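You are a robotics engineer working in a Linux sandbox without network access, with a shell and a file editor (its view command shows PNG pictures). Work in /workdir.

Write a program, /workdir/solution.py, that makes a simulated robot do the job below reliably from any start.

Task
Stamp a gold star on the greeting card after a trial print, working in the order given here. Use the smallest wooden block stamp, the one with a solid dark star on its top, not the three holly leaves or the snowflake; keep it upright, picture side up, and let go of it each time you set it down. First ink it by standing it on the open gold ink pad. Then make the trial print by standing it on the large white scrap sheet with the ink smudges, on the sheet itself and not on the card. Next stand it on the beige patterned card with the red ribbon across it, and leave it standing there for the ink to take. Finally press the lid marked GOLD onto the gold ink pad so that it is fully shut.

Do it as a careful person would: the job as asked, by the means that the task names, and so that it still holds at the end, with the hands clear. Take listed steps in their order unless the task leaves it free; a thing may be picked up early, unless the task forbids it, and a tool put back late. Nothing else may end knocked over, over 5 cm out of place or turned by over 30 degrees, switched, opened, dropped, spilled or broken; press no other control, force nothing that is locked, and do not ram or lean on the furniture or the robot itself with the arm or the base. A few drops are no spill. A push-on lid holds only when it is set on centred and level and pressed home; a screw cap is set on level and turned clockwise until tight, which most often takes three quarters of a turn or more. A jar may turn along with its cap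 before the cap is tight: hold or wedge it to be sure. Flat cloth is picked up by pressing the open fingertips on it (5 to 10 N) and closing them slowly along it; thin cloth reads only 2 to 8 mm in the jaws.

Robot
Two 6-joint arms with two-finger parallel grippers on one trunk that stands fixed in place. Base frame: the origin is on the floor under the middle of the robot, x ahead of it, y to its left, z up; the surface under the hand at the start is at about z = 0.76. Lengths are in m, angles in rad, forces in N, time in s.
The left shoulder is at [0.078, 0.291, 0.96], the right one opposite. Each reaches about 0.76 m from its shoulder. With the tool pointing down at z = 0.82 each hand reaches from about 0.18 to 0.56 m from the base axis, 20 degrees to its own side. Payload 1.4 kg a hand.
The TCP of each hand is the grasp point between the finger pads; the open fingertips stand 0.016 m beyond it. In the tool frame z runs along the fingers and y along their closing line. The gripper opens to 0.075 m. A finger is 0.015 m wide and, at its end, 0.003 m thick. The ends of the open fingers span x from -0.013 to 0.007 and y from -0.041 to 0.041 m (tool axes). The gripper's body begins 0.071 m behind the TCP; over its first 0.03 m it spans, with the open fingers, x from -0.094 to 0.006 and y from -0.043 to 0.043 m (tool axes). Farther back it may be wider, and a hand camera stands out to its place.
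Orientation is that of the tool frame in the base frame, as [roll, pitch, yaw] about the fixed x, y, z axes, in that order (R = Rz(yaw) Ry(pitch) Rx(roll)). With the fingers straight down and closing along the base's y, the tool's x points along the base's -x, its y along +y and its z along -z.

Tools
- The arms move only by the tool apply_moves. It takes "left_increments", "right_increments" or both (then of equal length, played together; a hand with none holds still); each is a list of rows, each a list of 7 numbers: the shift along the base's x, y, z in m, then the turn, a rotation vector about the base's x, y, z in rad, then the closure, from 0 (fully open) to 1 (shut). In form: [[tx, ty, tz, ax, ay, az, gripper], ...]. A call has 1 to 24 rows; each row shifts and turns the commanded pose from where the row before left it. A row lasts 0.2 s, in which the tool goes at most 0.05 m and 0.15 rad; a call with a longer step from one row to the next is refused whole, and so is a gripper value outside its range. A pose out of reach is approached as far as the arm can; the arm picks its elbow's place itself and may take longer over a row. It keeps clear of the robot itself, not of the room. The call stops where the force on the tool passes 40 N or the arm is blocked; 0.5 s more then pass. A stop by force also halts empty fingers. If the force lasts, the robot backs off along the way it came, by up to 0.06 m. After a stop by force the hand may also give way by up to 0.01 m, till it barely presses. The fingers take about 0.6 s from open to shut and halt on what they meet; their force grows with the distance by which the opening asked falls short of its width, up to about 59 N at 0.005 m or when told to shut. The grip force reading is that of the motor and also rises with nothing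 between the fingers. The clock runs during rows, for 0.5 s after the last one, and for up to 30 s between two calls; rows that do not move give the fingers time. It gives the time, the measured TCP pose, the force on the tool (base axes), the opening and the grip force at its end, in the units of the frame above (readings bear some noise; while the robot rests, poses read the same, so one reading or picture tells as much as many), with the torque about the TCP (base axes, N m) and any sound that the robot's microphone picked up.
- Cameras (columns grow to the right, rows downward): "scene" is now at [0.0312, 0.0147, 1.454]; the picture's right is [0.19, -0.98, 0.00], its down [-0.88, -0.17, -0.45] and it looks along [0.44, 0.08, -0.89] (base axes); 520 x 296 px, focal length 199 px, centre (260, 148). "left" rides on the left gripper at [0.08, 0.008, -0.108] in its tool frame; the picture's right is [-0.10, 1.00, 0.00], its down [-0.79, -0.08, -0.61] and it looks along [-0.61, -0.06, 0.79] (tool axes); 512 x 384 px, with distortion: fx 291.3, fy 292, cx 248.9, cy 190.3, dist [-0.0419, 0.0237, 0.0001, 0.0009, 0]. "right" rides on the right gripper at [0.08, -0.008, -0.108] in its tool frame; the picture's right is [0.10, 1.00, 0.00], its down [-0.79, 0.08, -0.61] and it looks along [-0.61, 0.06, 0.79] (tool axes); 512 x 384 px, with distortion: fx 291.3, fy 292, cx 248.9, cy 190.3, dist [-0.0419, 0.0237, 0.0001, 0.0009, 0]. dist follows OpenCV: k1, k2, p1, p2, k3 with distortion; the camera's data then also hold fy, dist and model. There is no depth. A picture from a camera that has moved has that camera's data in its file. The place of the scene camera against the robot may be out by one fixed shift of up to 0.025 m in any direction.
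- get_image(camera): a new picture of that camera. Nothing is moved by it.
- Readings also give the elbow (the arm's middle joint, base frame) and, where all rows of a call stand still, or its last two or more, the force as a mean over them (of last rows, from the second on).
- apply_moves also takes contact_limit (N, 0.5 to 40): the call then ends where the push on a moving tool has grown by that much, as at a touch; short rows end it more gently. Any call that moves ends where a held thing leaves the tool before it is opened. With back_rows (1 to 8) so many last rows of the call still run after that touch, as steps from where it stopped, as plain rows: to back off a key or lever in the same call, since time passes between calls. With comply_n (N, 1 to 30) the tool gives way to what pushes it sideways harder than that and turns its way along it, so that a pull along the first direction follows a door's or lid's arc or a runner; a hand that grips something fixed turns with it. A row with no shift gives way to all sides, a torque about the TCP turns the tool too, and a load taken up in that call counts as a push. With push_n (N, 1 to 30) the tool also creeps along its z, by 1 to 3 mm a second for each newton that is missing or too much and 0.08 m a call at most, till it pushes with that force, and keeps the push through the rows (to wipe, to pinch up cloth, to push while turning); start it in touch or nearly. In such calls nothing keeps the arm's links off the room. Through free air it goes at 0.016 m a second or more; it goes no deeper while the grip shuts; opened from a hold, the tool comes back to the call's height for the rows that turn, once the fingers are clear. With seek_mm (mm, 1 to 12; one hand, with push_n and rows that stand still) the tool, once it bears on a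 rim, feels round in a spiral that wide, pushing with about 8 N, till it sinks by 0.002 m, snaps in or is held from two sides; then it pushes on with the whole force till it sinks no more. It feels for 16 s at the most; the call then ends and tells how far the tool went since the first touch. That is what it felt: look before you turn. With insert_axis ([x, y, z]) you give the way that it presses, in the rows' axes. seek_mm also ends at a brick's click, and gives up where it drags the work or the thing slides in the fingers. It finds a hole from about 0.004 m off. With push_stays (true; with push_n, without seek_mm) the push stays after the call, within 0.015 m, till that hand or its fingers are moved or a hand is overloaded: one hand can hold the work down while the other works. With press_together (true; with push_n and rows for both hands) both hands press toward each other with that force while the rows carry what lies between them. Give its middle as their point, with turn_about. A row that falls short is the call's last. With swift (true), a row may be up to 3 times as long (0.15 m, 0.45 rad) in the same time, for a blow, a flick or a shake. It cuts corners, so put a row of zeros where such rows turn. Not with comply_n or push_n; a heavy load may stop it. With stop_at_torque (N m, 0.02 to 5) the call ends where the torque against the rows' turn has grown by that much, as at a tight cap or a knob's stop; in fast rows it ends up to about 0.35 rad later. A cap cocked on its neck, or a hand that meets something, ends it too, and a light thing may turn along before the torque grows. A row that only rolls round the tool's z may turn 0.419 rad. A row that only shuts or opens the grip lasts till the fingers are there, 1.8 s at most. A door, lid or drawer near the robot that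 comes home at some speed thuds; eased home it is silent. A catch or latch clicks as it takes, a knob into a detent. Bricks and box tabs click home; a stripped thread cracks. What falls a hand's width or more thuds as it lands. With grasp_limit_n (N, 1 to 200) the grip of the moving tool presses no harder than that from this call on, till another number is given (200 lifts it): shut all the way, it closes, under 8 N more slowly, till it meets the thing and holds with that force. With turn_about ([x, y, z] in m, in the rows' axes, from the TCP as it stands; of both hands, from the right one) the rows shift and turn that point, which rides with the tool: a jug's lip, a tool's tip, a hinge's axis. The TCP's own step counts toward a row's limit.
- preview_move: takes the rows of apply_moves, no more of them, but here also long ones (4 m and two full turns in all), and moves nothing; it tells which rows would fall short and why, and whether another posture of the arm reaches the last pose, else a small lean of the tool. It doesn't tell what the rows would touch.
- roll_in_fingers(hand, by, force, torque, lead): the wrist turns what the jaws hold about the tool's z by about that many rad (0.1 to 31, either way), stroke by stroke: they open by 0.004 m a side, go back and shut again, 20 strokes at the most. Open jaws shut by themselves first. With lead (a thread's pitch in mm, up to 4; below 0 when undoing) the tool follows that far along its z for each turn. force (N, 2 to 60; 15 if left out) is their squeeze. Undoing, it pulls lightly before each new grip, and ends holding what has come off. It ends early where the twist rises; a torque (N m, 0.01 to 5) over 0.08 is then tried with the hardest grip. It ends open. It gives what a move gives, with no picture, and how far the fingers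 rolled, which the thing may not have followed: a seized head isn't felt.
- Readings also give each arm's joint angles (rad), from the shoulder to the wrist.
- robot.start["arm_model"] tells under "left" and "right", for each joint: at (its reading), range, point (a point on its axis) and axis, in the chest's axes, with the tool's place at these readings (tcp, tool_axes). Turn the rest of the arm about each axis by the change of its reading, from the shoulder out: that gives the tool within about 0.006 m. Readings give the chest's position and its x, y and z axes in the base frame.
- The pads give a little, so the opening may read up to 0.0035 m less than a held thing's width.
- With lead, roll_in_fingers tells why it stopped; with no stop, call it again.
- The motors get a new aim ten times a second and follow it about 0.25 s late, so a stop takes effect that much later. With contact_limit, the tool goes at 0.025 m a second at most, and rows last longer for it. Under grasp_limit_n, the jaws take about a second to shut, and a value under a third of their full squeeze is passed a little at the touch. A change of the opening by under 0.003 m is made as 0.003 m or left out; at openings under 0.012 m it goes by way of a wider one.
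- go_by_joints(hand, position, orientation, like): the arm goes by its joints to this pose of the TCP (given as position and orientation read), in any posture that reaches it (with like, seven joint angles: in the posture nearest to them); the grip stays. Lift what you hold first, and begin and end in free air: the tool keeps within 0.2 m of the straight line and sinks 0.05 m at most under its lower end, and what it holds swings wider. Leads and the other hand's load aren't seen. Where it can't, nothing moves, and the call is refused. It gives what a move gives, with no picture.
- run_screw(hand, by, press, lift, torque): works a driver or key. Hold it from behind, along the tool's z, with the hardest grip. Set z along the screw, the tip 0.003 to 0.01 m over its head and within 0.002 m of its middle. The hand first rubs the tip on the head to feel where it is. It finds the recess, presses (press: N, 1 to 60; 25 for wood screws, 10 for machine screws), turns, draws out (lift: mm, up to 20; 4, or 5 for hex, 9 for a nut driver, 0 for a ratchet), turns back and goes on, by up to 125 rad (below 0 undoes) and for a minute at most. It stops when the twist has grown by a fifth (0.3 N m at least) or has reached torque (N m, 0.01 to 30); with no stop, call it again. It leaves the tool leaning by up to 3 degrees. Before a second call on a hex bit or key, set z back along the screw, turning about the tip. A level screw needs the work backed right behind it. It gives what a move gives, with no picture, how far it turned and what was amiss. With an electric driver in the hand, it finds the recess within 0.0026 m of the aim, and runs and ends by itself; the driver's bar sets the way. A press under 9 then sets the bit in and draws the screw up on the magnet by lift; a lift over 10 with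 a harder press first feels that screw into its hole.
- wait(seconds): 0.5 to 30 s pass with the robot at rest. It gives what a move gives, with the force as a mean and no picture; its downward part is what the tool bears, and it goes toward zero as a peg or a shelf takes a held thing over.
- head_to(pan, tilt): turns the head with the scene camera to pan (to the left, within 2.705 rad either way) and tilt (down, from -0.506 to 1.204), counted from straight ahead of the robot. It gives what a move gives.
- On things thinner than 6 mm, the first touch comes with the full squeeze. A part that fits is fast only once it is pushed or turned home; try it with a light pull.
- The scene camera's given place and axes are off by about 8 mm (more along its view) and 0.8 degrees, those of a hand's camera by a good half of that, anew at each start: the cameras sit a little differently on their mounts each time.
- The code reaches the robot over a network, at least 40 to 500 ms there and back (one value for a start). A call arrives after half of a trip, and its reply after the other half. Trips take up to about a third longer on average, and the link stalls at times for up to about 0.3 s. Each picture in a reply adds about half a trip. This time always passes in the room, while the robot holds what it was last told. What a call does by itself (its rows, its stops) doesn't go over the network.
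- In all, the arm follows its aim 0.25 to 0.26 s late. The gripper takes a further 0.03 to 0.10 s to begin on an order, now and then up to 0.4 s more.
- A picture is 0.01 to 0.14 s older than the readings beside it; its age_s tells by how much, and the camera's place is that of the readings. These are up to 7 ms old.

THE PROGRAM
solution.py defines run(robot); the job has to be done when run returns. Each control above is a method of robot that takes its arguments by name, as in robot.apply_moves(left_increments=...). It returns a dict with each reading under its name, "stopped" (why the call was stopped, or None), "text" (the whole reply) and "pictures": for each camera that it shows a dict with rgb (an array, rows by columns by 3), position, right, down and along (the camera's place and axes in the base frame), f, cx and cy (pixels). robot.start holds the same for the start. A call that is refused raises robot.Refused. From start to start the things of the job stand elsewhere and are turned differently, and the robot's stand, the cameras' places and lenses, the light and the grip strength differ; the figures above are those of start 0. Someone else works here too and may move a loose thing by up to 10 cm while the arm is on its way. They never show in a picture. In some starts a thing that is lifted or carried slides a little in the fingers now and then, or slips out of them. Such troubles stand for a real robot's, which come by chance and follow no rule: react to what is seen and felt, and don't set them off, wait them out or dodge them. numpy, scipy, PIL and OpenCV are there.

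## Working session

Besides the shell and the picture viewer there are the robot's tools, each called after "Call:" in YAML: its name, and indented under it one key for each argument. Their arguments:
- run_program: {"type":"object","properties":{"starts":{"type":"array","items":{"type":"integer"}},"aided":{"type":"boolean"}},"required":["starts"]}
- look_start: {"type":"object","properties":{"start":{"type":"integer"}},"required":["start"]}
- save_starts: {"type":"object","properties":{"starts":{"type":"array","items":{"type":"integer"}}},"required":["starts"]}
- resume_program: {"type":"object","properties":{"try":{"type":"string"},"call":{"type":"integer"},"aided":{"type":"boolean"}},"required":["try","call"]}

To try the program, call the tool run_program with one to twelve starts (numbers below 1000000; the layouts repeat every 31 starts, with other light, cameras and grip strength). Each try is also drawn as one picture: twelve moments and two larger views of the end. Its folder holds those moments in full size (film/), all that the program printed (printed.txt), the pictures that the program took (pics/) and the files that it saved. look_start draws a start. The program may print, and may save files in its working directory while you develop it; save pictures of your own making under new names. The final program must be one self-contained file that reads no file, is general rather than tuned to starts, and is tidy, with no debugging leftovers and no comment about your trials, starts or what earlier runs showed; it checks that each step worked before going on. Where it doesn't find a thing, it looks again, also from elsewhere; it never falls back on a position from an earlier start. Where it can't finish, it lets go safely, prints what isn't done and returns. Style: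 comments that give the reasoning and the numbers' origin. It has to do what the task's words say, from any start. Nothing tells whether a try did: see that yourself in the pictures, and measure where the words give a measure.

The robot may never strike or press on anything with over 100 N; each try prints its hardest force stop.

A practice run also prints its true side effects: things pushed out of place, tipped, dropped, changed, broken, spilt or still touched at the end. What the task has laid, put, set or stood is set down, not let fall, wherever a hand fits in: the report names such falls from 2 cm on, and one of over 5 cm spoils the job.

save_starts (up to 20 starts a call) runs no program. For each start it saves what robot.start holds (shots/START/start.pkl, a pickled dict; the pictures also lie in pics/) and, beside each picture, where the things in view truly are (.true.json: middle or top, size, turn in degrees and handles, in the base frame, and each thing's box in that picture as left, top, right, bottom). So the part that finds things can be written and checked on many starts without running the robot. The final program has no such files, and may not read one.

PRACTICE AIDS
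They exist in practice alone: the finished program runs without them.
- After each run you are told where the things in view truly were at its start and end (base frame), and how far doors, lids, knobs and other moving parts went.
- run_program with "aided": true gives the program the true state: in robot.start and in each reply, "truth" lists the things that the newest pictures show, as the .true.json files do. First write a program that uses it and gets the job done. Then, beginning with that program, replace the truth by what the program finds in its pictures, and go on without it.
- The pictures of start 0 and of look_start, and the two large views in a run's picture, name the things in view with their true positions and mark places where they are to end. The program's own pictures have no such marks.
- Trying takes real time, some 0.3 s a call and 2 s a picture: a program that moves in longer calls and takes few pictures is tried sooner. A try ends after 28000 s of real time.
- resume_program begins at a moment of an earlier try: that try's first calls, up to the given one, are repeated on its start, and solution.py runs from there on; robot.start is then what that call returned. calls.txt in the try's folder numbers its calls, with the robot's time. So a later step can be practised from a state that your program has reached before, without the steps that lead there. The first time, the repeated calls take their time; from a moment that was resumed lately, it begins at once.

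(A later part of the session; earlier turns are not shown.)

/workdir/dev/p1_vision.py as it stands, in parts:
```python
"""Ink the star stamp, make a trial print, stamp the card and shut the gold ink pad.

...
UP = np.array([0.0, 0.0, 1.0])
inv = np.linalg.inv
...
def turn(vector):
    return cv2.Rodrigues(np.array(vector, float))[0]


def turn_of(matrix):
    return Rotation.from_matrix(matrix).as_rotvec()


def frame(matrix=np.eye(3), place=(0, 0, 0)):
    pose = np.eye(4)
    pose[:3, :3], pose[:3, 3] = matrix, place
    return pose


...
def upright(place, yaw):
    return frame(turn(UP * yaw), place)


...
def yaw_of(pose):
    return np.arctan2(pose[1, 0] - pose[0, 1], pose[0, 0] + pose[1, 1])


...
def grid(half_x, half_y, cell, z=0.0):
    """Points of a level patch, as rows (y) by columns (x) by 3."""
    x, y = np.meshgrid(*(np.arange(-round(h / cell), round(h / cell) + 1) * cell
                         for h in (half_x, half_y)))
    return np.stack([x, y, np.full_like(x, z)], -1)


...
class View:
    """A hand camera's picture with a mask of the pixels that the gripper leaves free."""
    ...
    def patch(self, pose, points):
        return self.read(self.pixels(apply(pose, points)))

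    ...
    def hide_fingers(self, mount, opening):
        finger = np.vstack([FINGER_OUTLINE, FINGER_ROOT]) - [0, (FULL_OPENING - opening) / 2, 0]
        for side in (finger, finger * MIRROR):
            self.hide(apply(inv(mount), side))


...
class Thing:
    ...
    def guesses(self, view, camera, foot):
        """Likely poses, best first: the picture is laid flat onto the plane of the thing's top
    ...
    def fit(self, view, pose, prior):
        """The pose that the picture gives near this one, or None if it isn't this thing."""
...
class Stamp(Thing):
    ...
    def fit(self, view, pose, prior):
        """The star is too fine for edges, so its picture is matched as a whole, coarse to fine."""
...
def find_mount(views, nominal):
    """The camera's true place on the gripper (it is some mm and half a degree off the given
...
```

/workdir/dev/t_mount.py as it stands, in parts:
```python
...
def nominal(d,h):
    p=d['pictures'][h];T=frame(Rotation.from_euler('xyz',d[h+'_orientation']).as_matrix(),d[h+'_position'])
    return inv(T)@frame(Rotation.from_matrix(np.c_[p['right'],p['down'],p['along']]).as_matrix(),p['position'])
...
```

View /workdir/view/a.png

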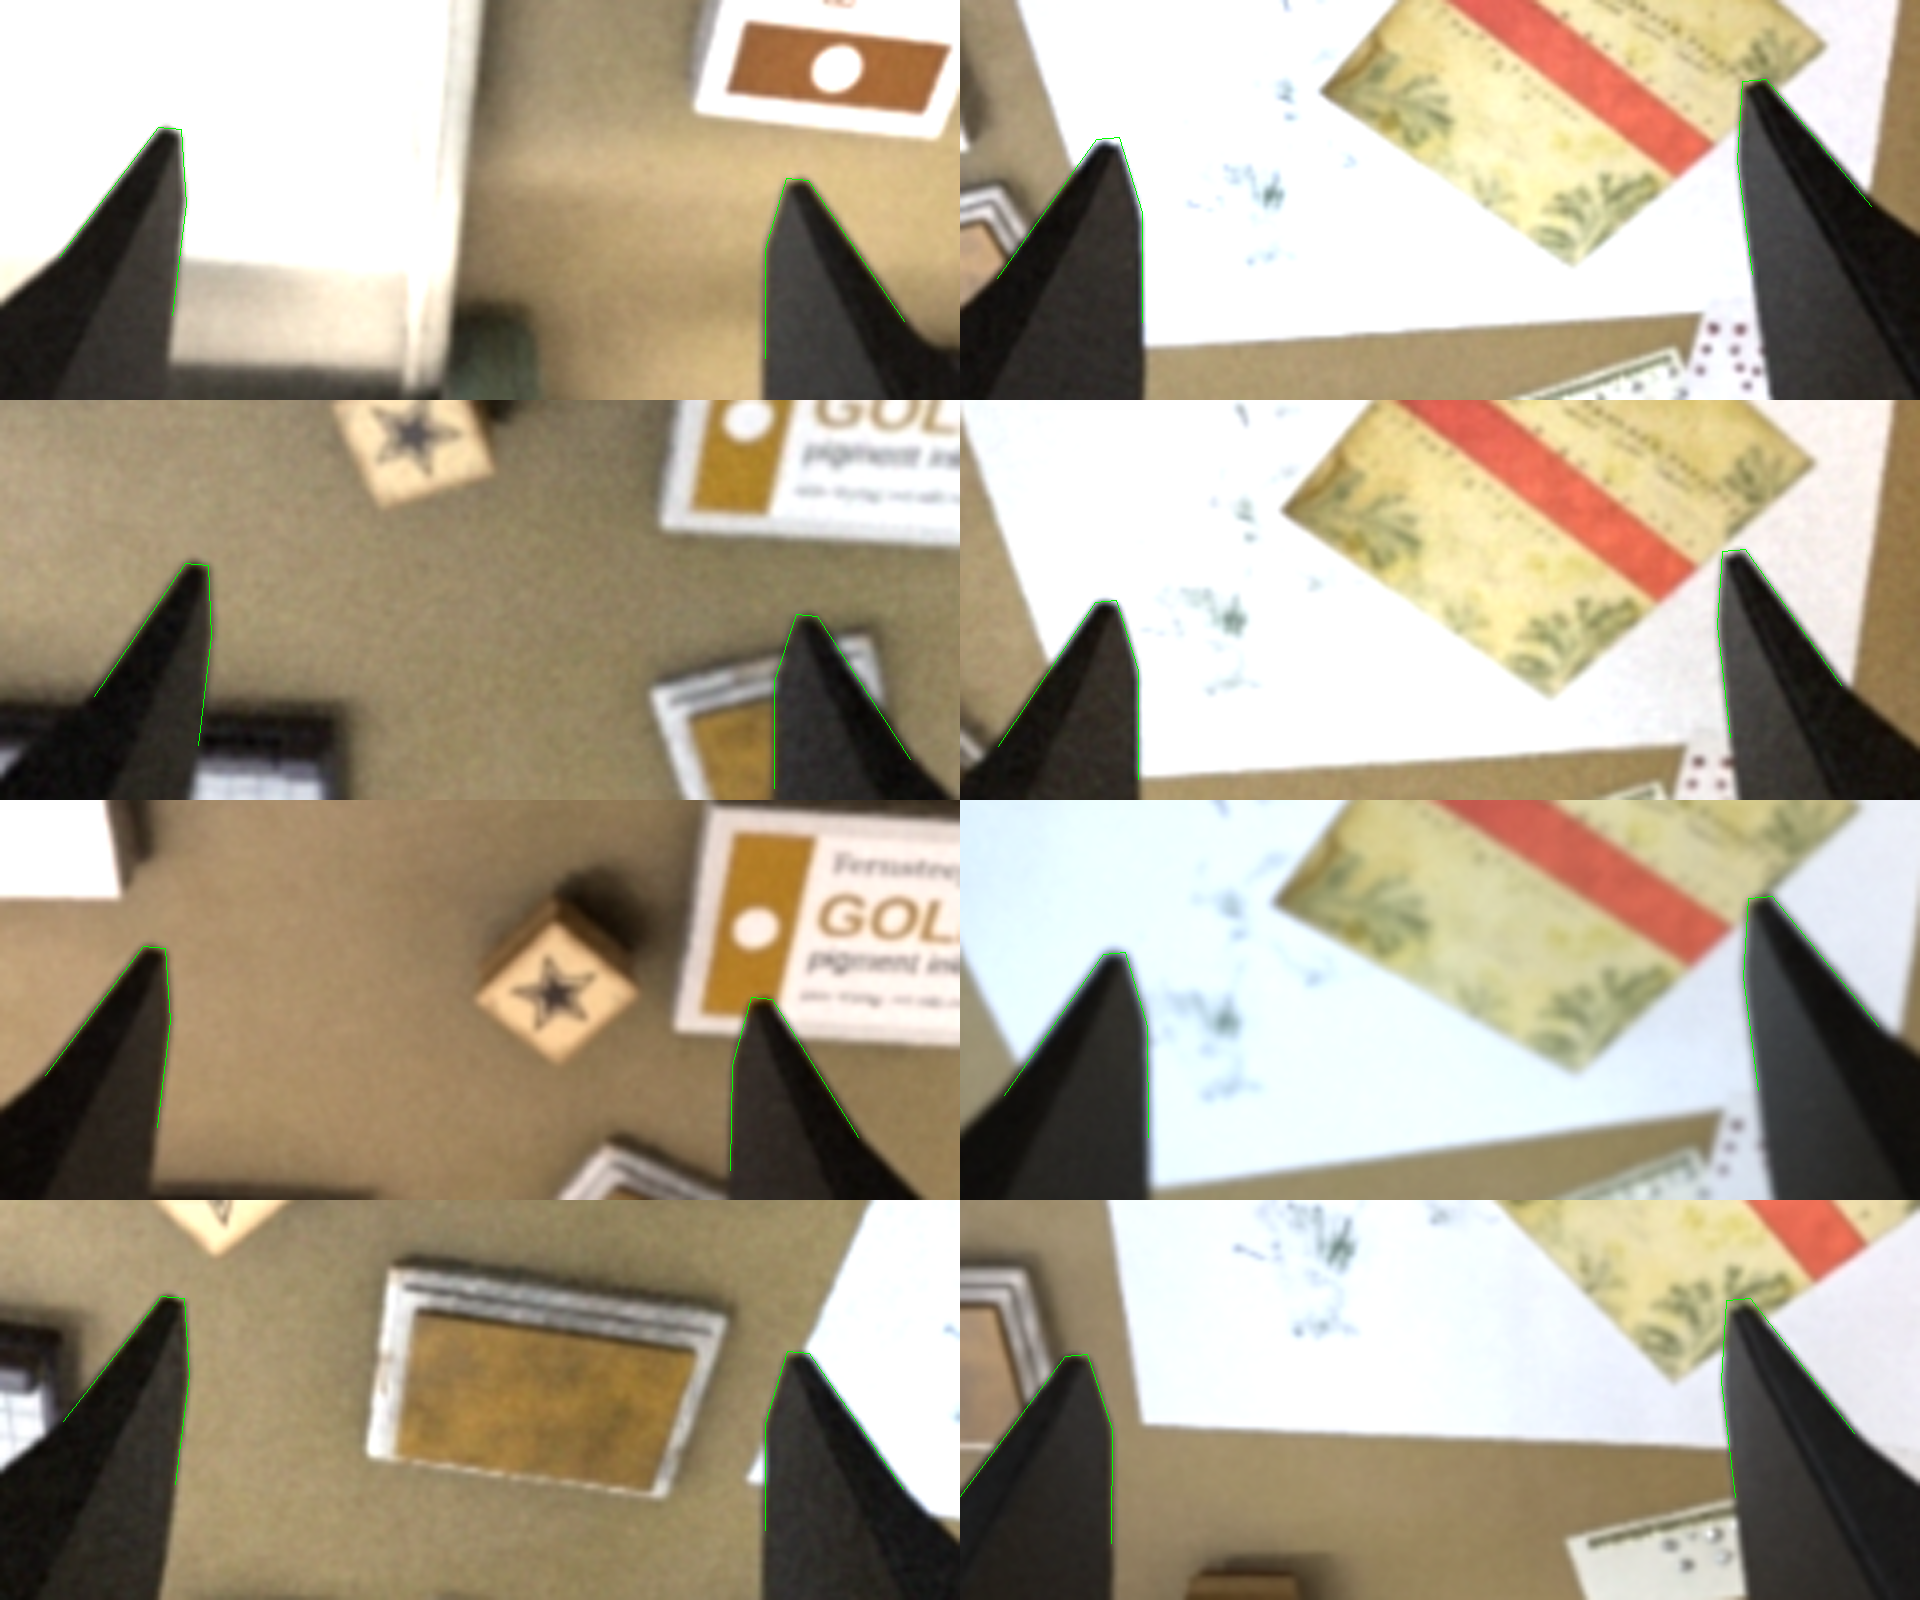

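```bash
cd /workdir; cat > dev/t_things.py <<'E'
import sys,pickle,time; sys.path.insert(0,'dev')
from p1_vision import *
from t_mount import nominal
cv2.setNumThreads(1)
np.set_printoptions(precision=1,suppress=True,linewidth=170)
O=pickle.load(open('dev/set1.pkl','rb'))
def tpose(t): return upright([*t['centre'][:2],0.76],np.radians(t['yaw']))
def mkprior(camera,foot,st,sz):
    def prior(p):
        return np.r_[(p[:3,2]-camera[2,:3])/st,(inv(p)[2,3]-(camera[2,3]-foot))/sz]
    return prior
K={'lid':(Lid,'gold ink pad lid'),'pad':(Pad,'gold ink pad'),'card':(Card,'acetate card front'),'stamp':(Stamp,'star stamp')}
for key in sys.argv[1].split(','):
  cls,name=K[key];E=[];t0=time.time();n=0
  for s,L in O.items():
    mounts={}
    for h in['right','left']:
        os_=[o for o in L if o['h']==h];N=nominal(dict(os_[0]['r'],pictures={h:os_[0]['pic']}),h)
        mounts[h]=find_mount([View(os_[0]['pic'])],N)
    for k,o in enumerate(L):
        p=o['pic'];v=View(p);v.hide_fingers(mounts[o['h']],0.075)
        cam=frame(Rotation.from_matrix(np.c_[p['right'],p['down'],p['along']]).as_matrix(),p['position'])
        th=cls();good=o['sc']>180 and o['sc']>0.7*o['n']
        Tt=(o['Tc'] if good else inv(cam))@tpose(o['T'][name])
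        vis=v.patch(Tt,grid(*th.half,0.002,th.height))[1].mean();dist=np.linalg.norm(Tt[:3,3])
        res=None;Q=[];n+=1
        for g in th.guesses(v,cam,0.76):
            th.quality=()
            res=th.fit(v,inv(cam)@g,mkprior(cam,0.76,0.07,0.015));Q.append(np.round(th.quality,2).tolist())
            if res is not None: break
        if res is None:
            if vis>0.8 and dist<0.4: print(key,s,k,'MISS vis %.2f d %.2f'%(vis,dist),Q)
            continue
        D=inv(Tt)@res;w=np.degrees(turn_of(D[:3,:3]@turn(UP*-round(yaw_of(D)/(np.pi/2 if key=='stamp' else np.pi))*(np.pi/2 if key=='stamp' else np.pi))))
        e=np.r_[D[:3,3]*1000,w]
        if np.abs(e[:3]).max()>(5 if dist<0.25 else 12) or np.abs(w).max()>(2 if dist<0.25 else 4): 
            if good or np.abs(e[:3]).max()>30: print(key,s,k,'ERR vis %.2f d %.2f'%(vis,dist),e,Q[-1],np.round(getattr(th,'ways',[]),2).tolist())
        if good: E.append(np.r_[dist,vis,e,th.quality])
  E=np.array(E);np.set_printoptions(precision=2)
  for nm,m in[('near',E[:,0]<0.25),('far',E[:,0]>=0.25)]:
    if m.any(): print(key,nm,m.sum(),'median',np.median(E[m,2:8],0),'mad',1.48*np.median(np.abs(E[m,2:8]-np.median(E[m,2:8],0)),0),'q',np.percentile(E[m,8:],[0,10,100],axis=0).T.tolist().__repr__()[:0],np.percentile(E[m,8:],[0,10,100],axis=0).T.round(2).tolist())
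  print('s/pic',(time.time()-t0)/n)
E
export OMP_NUM_THREADS=1; (python3 dev/t_things.py lid,card > /tmp/o1 2>&1 &  python3 dev/t_things.py pad,stamp > /tmp/o2 2>&1; wait); cat /tmp/o1 /tmp/o2 | cut -c1-220
```

```text
Still running in the background as job /tmp/bash_jobs.1000/5e2c2ba7f70e (pid 1689).
```

```bash
cat /tmp/o1 /tmp/o2 | cut -c1-200 | head -90
```

```text
lid 0 3 MISS vis 0.96 d 0.32 [[0.64, 0.47], [0.7, 0.82, 0.01, 1.36], [0.46, 0.72], [0.13, 1.0]]
lid 1 3 MISS vis 0.84 d 0.33 [[0.85, 0.47], [0.74, 0.66, 0.03, 0.52], [0.25, 0.73], [0.57, 0.58]]
lid 4 3 MISS vis 1.00 d 0.32 [[1.0, 0.2], [0.59, 0.98], [0.36, 0.83], [0.44, 0.89]]
lid 15 17 ERR vis 0.82 d 0.22 [-32.   -0.   11.4  -4.    4.1  -2.2] [1.0, 1.0, 0.64, 0.64] []
lid near 29 median [-0.15 -0.   -0.18 -0.27  0.37 -0.11] mad [0.18 0.11 0.38 0.15 0.15 0.07] q  [[1.0, 1.0, 1.0], [0.47, 0.82, 1.0], [0.37, 0.64, 0.81], [0.58, 0.64, 0.68]]
lid far 30 median [ 0.26 -0.34 -1.13  0.04  0.15 -0.1 ] mad [0.39 0.41 0.93 0.33 0.32 0.13] q  [[0.95, 1.0, 1.0], [0.58, 0.75, 1.0], [0.31, 0.62, 0.78], [0.56, 0.63, 0.69]]
s/pic 3.312856341401736
card 19 12 ERR vis 0.00 d 0.60 [-233.71 -575.36  -36.76    1.34    3.97  -42.91] [0.72, 0.52, 0.75] []
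card near 6 median [ 0.22 -1.66 -2.27  0.82 -0.49  0.33] mad [0.45 0.54 0.33 0.12 0.59 0.36] q  [[0.93, 0.94, 1.0], [0.47, 0.49, 0.91], [0.85, 0.85, 0.93]]
card far 41 median [ 1.29  0.15 -3.13  0.22 -0.41  0.16] mad [1.95 1.09 1.17 0.77 0.52 0.36] q  [[0.72, 0.91, 1.0], [0.47, 0.56, 0.97], [0.75, 0.87, 0.95]]
s/pic 1.8732105476988687
pad 0 1 ERR vis 0.63 d 0.41 [  1.9 -21.1 -34.9   3.1   3.9   0.5] [0.83, 0.59, 0.57, 0.65] []
pad 0 4 ERR vis 0.00 d 0.22 [-254.2  -33.3   73.5    2.4    6.2   83.2] [0.98, 0.55, 0.3, 0.67] []
pad 0 10 ERR vis 0.79 d 0.21 [  2.7  -8.7 -16.7  -4.1   4.5  -0.9] [0.91, 0.8, 0.59, 0.65] []
pad 0 11 ERR vis 0.68 d 0.26 [ -5.9 -28.3 -32.7  -7.2  -3.5   2.4] [0.95, 0.71, 0.47, 0.61] []
pad 0 13 MISS vis 0.93 d 0.34 [[0.26, 0.77], [0.21, 0.62], [0.37, 0.94], [0.79, 0.22]]
pad 1 3 ERR vis 1.00 d 0.39 [ 29.5 -31.4 -59.1  -0.8   3.4  -1.9] [0.98, 1.0, 0.44, 0.6] []
pad 1 4 ERR vis 0.75 d 0.34 [ 23.1   8.1 -22.6  -4.4  -0.8  -0.9] [0.84, 1.0, 0.61, 0.66] []
pad 1 5 ERR vis 0.27 d 0.32 [ -59.8 -135.7   75.3   -7.6   -7.6  -25.1] [0.81, 0.46, 0.41, 0.66] []
pad 1 6 ERR vis 1.00 d 0.24 [ 0.2 -0.3 -1.  -2.1  0.4 -0.5] [1.0, 0.89, 0.57, 0.63] []
pad 1 7 ERR vis 1.00 d 0.23 [ 1.  -0.3 -0.8 -2.1 -1.1 -0.5] [0.89, 1.0, 0.6, 0.64] []
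pad 1 11 ERR vis 0.74 d 0.29 [ 39.4 -33.  -51.6   0.8   0.6  -0.4] [0.99, 0.96, 0.53, 0.62] []
pad 1 13 MISS vis 0.99 d 0.37 [[0.35, 0.84], [0.18, 0.51], [0.38, 0.84], [0.37, 1.0]]
pad 1 15 MISS vis 0.85 d 0.39 [[0.3, 0.4], [0.37, 1.0], [0.4, 0.74], [0.34, 1.0]]
pad 2 2 ERR vis 1.00 d 0.39 [  9.6 -24.9 -40.3  -1.    4.6  -1.3] [0.73, 1.0, 0.45, 0.68] []
pad 2 4 ERR vis 1.00 d 0.31 [ 19.  -21.7 -40.6  -2.7   5.6  -2.1] [0.99, 1.0, 0.54, 0.71] []
pad 2 5 ERR vis 0.75 d 0.28 [ 26.5 -28.4 -44.6  -1.4   4.7  -1.9] [1.0, 1.0, 0.6, 0.66] []
pad 2 9 MISS vis 0.84 d 0.26 [[0.68, 0.8], [0.13, 0.56]]
pad 2 10 ERR vis 0.59 d 0.23 [ 11.5 -19.  -52.2  -8.4  16.3  -3.8] [0.86, 0.56, 0.59, 0.65] []
pad 2 13 ERR vis 0.83 d 0.39 [ -6.1 -63.4 -58.    3.8  -1.4   0.8] [0.74, 0.92, 0.27, 0.76] []
pad 2 17 MISS vis 0.98 d 0.27 [[0.04, 0.8], [0.0, 1.0], [0.56, 0.61], [0.04, 0.8]]
pad 4 3 ERR vis 0.71 d 0.38 [ 14.8  -2.9 -26.   -4.8   4.5  -0.2] [0.81, 0.62, 0.49, 0.61] []
pad 4 9 ERR vis 0.82 d 0.25 [  6.    7.8 -21.6  -3.6  -0.3  -0.1] [0.72, 0.82, 0.61, 0.65] []
pad 4 10 ERR vis 0.60 d 0.22 [  5.2   6.2 -15.6  -4.5  -2.9  -1.7] [0.81, 0.8, 0.62, 0.65] []
pad 4 17 MISS vis 1.00 d 0.25 [[0.5, 0.92], [0.54, 0.63], [0.54, 0.66], [0.41, 0.66]]
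pad 5 3 ERR vis 0.90 d 0.36 [-402.5  302.3 -209.8  -15.5   -5.3   23.8] [0.89, 1.0, 0.22, 0.54] []
pad 5 4 ERR vis 0.45 d 0.30 [  3.6  34.9 -37.6   1.6  -7.2 -88.6] [0.81, 0.78, 0.57, 0.65] []
pad 5 5 ERR vis 0.44 d 0.26 [ -9.   44.7 -39.1   0.7  -4.9 -87.8] [0.86, 0.76, 0.6, 0.64] []
pad 5 12 ERR vis 0.68 d 0.46 [-38.2  21.8 -59.3  -1.4  -8.   -2.6] [1.0, 0.52, 0.62, 0.65] []
pad 5 17 MISS vis 0.86 d 0.27 [[0.37, 0.55], [0.24, 0.95], [0.25, 0.46], [0.46, 0.77]]
pad 8 2 MISS vis 0.94 d 0.37 [[0.53, 0.87], [0.44, 0.68], [0.59, 1.0], [0.56, 0.63]]
pad 8 7 ERR vis 0.90 d 0.21 [-5.7 -0.3 -1.5 -1.2  0.2  0.2] [0.99, 0.66, 0.65, 0.64] []
pad 8 10 ERR vis 0.95 d 0.22 [  2.2  -8.6 -14.8  -4.9   3.5  -0.9] [0.88, 0.97, 0.59, 0.66] []
pad 8 13 MISS vis 0.83 d 0.35 [[0.21, 0.94], [0.4, 0.5], [0.0, 0.19], [0.36, 1.0]]
pad 15 4 MISS vis 0.90 d 0.25 [[0.38, 0.94], [0.63, 0.99], [0.79, 0.71, -0.13, -17.65], [0.25, 0.96]]
pad 15 5 ERR vis 0.69 d 0.23 [ 41.9  68.9 -48.7  -7.    2.3  86.8] [0.96, 0.65, 0.31, 0.64] []
pad 15 6 MISS vis 0.80 d 0.23 [[0.66, 0.38], [0.1, 0.86], [0.28, 0.62], [0.36, 0.69]]
pad 15 10 ERR vis 0.56 d 0.22 [ 15.6   6.8 -28.3 -10.1  -7.5  -2.6] [0.82, 0.72, 0.61, 0.64] []
pad 15 17 MISS vis 0.83 d 0.26 [[0.1, 0.84], [0.14, 1.0], [0.55, 0.62], [0.52, 1.0]]
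pad 19 4 ERR vis 0.57 d 0.26 [ 3.2 -1.7  2.3 -2.9 -6.2 -3.3] [0.84, 0.67, 0.62, 0.65] []
pad 19 12 ERR vis 0.22 d 0.42 [  90.1 -269.1   -7.8   -3.1    0.8   -8.2] [0.78, 0.49, 0.36, 0.65] []
pad near 29 median [ 0.69 -0.17 -1.21 -1.03 -0.14 -0.09] mad [0.64 0.22 0.7  0.91 0.73 0.46] q  [[0.81, 0.83, 1.0], [0.56, 0.71, 1.0], [0.31, 0.55, 0.66], [0.62, 0.63, 0.73]]
pad far 38 median [ 2.05 -1.15 -5.09 -1.13  0.14 -0.2 ] mad [4.15 4.18 6.61 2.38 1.38 0.82] q  [[0.72, 0.77, 1.0], [0.46, 0.61, 1.0], [0.22, 0.39, 0.62], [0.54, 0.61, 0.76]]
s/pic 1.773786947131157
stamp 0 2 ERR vis 1.00 d 0.38 [  5.74  19.6  -23.21  -2.42   1.21   0.67] [0.98] [0.41999998688697815, 0.4000000059604645, 0.38999998569488525, 0.4000000059604645, 0.44999998807907104]
stamp 0 6 ERR vis 1.00 d 0.28 [  7.85  14.34 -14.48  -3.78   0.46  -0.55] [0.96] [0.4000000059604645, 0.4000000059604645, 0.4000000059604645, 0.41999998688697815, 0.3799999952316284]
stamp 0 12 ERR vis 1.00 d 0.48 [ -4.62  41.45 -36.65  -4.72  -2.24  35.86] [0.96] [0.33000001311302185, 0.36000001430511475, 0.33000001311302185, 0.33000001311302185, 0.3199999928474426]
stamp 0 17 ERR vis 1.00 d 0.33 [ 14.17  10.99 -10.85   0.98   2.11   1.79] [0.96] [0.4399999976158142, 0.41999998688697815, 0.4099999964237213, 0.46000000834465027, 0.5199999809265137]
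stamp 1 2 ERR vis 1.00 d 0.33 [ 10.51   1.1  -21.92  -0.56   0.04  -0.37] [0.98] [0.41999998688697815, 0.36000001430511475, 0.3499999940395355, 0.4000000059604645, 0.47999998927116394]
stamp 1 4 ERR vis 1.00 d 0.24 [ -3.09   5.34 -13.47  -0.15  -1.21  -0.49] [0.97] [0.44999998807907104, 0.3799999952316284, 0.38999998569488525, 0.4300000071525574, 0.49000000953674316]
stamp 1 5 ERR vis 1.00 d 0.21 [ -3.33   5.53 -11.94  -0.78  -1.18  -0.99] [0.95] [0.38999998569488525, 0.3499999940395355, 0.3700000047683716, 0.4099999964237213, 0.4399999976158142]
stamp 1 12 ERR vis 1.00 d 0.37 [  4.63  16.07 -29.15  -4.05  -0.41  -0.49] [0.98] [0.4099999964237213, 0.38999998569488525, 0.3799999952316284, 0.38999998569488525, 0.4399999976158142]
stamp 1 13 ERR vis 1.00 d 0.39 [ 23.43  -1.88 -17.3   -0.49   1.57   0.03] [0.98] [0.3799999952316284, 0.33000001311302185, 0.3100000023841858, 0.36000001430511475, 0.46000000834465027]
stamp 2 1 ERR vis 1.00 d 0.39 [ 11.52   7.85 -23.91  -4.     1.73  -0.01] [0.98] [0.4000000059604645, 0.36000001430511475, 0.36000001430511475, 0.38999998569488525, 0.4699999988079071]
stamp 2 2 ERR vis 1.00 d 0.33 [  8.67   3.06 -24.63  -4.43   2.86   0.17] [0.99] [0.4099999964237213, 0.36000001430511475, 0.36000001430511475, 0.4000000059604645, 0.46000000834465027]
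stamp 2 3 ERR vis 1.00 d 0.37 [ 16.85  -0.84 -20.81  -3.39   0.7   -0.11] [0.98] [0.4000000059604645, 0.3400000035762787, 0.3400000035762787, 0.3799999952316284, 0.47999998927116394]
stamp 2 4 ERR vis 1.00 d 0.24 [  2.61   3.57 -13.65  -4.16   0.05  -0.06] [0.98] [0.44999998807907104, 0.38999998569488525, 0.38999998569488525, 0.4300000071525574, 0.5299999713897705]
stamp 2 5 ERR vis 1.00 d 0.21 [ 2.15  1.57 -6.32 -3.23 -0.4   0.43] [0.97] [0.38999998569488525, 0.3199999928474426, 0.3199999928474426, 0.3499999940395355, 0.46000000834465027]
stamp 4 1 ERR vis 1.00 d 0.39 [ -4.79 -14.14 -25.59   3.84  -2.16  -0.33] [0.99] [0.38999998569488525, 0.44999998807907104, 0.38999998569488525, 0.36000001430511475, 0.3499999940395355]
stamp 4 2 ERR vis 0.97 d 0.33 [ -3.77  -6.55 -20.05   2.8   -4.21  -0.51] [0.98] [0.41999998688697815, 0.47999998927116394, 0.4099999964237213, 0.3700000047683716, 0.3799999952316284]
stamp 4 4 ERR vis 1.00 d 0.24 [  4.49  -3.55 -13.7    2.13  -2.3    0.42] [0.98] [0.41999998688697815, 0.5199999809265137, 0.4399999976158142, 0.36000001430511475, 0.36000001430511475]
stamp 4 5 ERR vis 1.00 d 0.20 [ 3.67 -3.19 -9.17  2.28 -2.34  0.61] [0.96] [0.4099999964237213, 0.49000000953674316, 0.38999998569488525, 0.3199999928474426, 0.33000001311302185]
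stamp 4 7 ERR vis 1.00 d 0.23 [-0.73  1.19 -1.33  2.48 -3.25 -1.22] [0.97] [0.4099999964237213, 0.5299999713897705, 0.3799999952316284, 0.3100000023841858, 0.3199999928474426]
stamp 4 12 ERR vis 1.00 d 0.42 [  1.99 -20.53 -26.88   3.88  -0.99   0.08] [0.98] [0.3700000047683716, 0.4399999976158142, 0.3799999952316284, 0.33000001311302185, 0.3400000035762787]
stamp 5 1 ERR vis 1.00 d 0.36 [ -1.64   7.66 -25.38  -3.26  -1.6   -0.14] [0.99] [0.4399999976158142, 0.4099999964237213, 0.4099999964237213, 0.4399999976158142, 0.4699999988079071]
stamp 5 2 ERR vis 0.82 d 0.31 [ -1.4    0.46 -22.77  -4.31   0.73   0.58] [0.97] [0.4399999976158142, 0.3700000047683716, 0.4000000059604645, 0.4399999976158142, 0.5299999713897705]
stamp 5 3 ERR vis 0.72 d 0.33 [  6.56   3.72 -21.72  -3.21   1.42   0.15] [0.97] [0.44999998807907104, 0.3499999940395355, 0.3400000035762787, 0.4000000059604645, 0.5199999809265137]
stamp 5 4 ERR vis 1.00 d 0.24 [ 1.8   3.16 -9.42 -2.3   0.18  0.3 ] [0.98] [0.4399999976158142, 0.3499999940395355, 0.3700000047683716, 0.4099999964237213, 0.5299999713897705]
stamp 5 12 ERR vis 1.00 d 0.39 [-10.1   15.11 -29.47  -3.41  -1.9    0.82] [0.98] [0.4099999964237213, 0.3700000047683716, 0.4000000059604645, 0.4000000059604645, 0.4399999976158142]
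stamp 5 13 ERR vis 0.70 d 0.36 [ 19.87   4.62 -17.08   0.5    1.47   0.92] [0.97] [0.4300000071525574, 0.4000000059604645, 0.4099999964237213, 0.4099999964237213, 0.44999998807907104]
stamp 8 2 ERR vis 1.00 d 0.42 [  4.98  33.9  -32.1   -2.2    2.82   0.88] [0.97] [0.3700000047683716, 0.4000000059604645, 0.38999998569488525, 0.3700000047683716, 0.4000000059604645]
stamp 8 6 ERR vis 1.00 d 0.28 [  5.45  15.31 -11.48  -0.74   1.43   0.74] [0.97] [0.4300000071525574, 0.4000000059604645, 0.3799999952316284, 0.41999998688697815, 0.49000000953674316]
stamp 8 12 ERR vis 1.00 d 0.52 [ -7.72  39.67 -30.65  -2.48  -1.33  -0.68] [0.96] [0.3700000047683716, 0.36000001430511475, 0.38999998569488525, 0.3799999952316284, 0.4300000071525574]
stamp 8 17 ERR vis 1.00 d 0.33 [ 27.    19.68 -19.12  -1.84  -0.01 -36.05] [0.93] [0.4000000059604645, 0.38999998569488525, 0.38999998569488525, 0.3700000047683716, 0.3499999940395355]
stamp 15 2 ERR vis 1.00 d 0.39 [ -8.05  27.   -33.4   -4.77  -2.54  34.65] [0.95] [0.3400000035762787, 0.3700000047683716, 0.36000001430511475, 0.3499999940395355, 0.3400000035762787]
stamp 15 4 ERR vis 1.00 d 0.21 [-11.92   0.25 -14.34  -4.83  -0.17   1.54] [0.92] [0.33000001311302185, 0.3499999940395355, 0.3799999952316284, 0.38999998569488525, 0.3499999940395355]
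stamp 15 5 ERR vis 1.00 d 0.18 [-12.88   0.28 -12.32  -3.02  -0.94   2.13] [0.86] [0.3400000035762787, 0.3499999940395355, 0.3499999940395355, 0.38999998569488525, 0.3700000047683716]
stamp 15 12 ERR vis 0.82 d 0.51 [-31.01  36.35 -40.51  -5.51  -0.69  34.84] [0.95] [0.33000001311302185, 0.3700000047683716, 0.3199999928474426, 0.28999999165534973, 0.3100000023841858]
stamp 15 17 ERR vis 1.00 d 0.31 [62.66 50.12  6.92  2.91 -3.13 32.5 ] [0.94] [0.3400000035762787, 0.3400000035762787, 0.2800000011920929, 0.20999999344348907, 0.2800000011920929]
stamp 19 1 ERR vis 1.00 d 0.34 [  4.05  -2.74 -13.83  -0.9    0.07  -0.53] [0.97] [0.6000000238418579, 0.46000000834465027, 0.3700000047683716, 0.3700000047683716, 0.4399999976158142]
```

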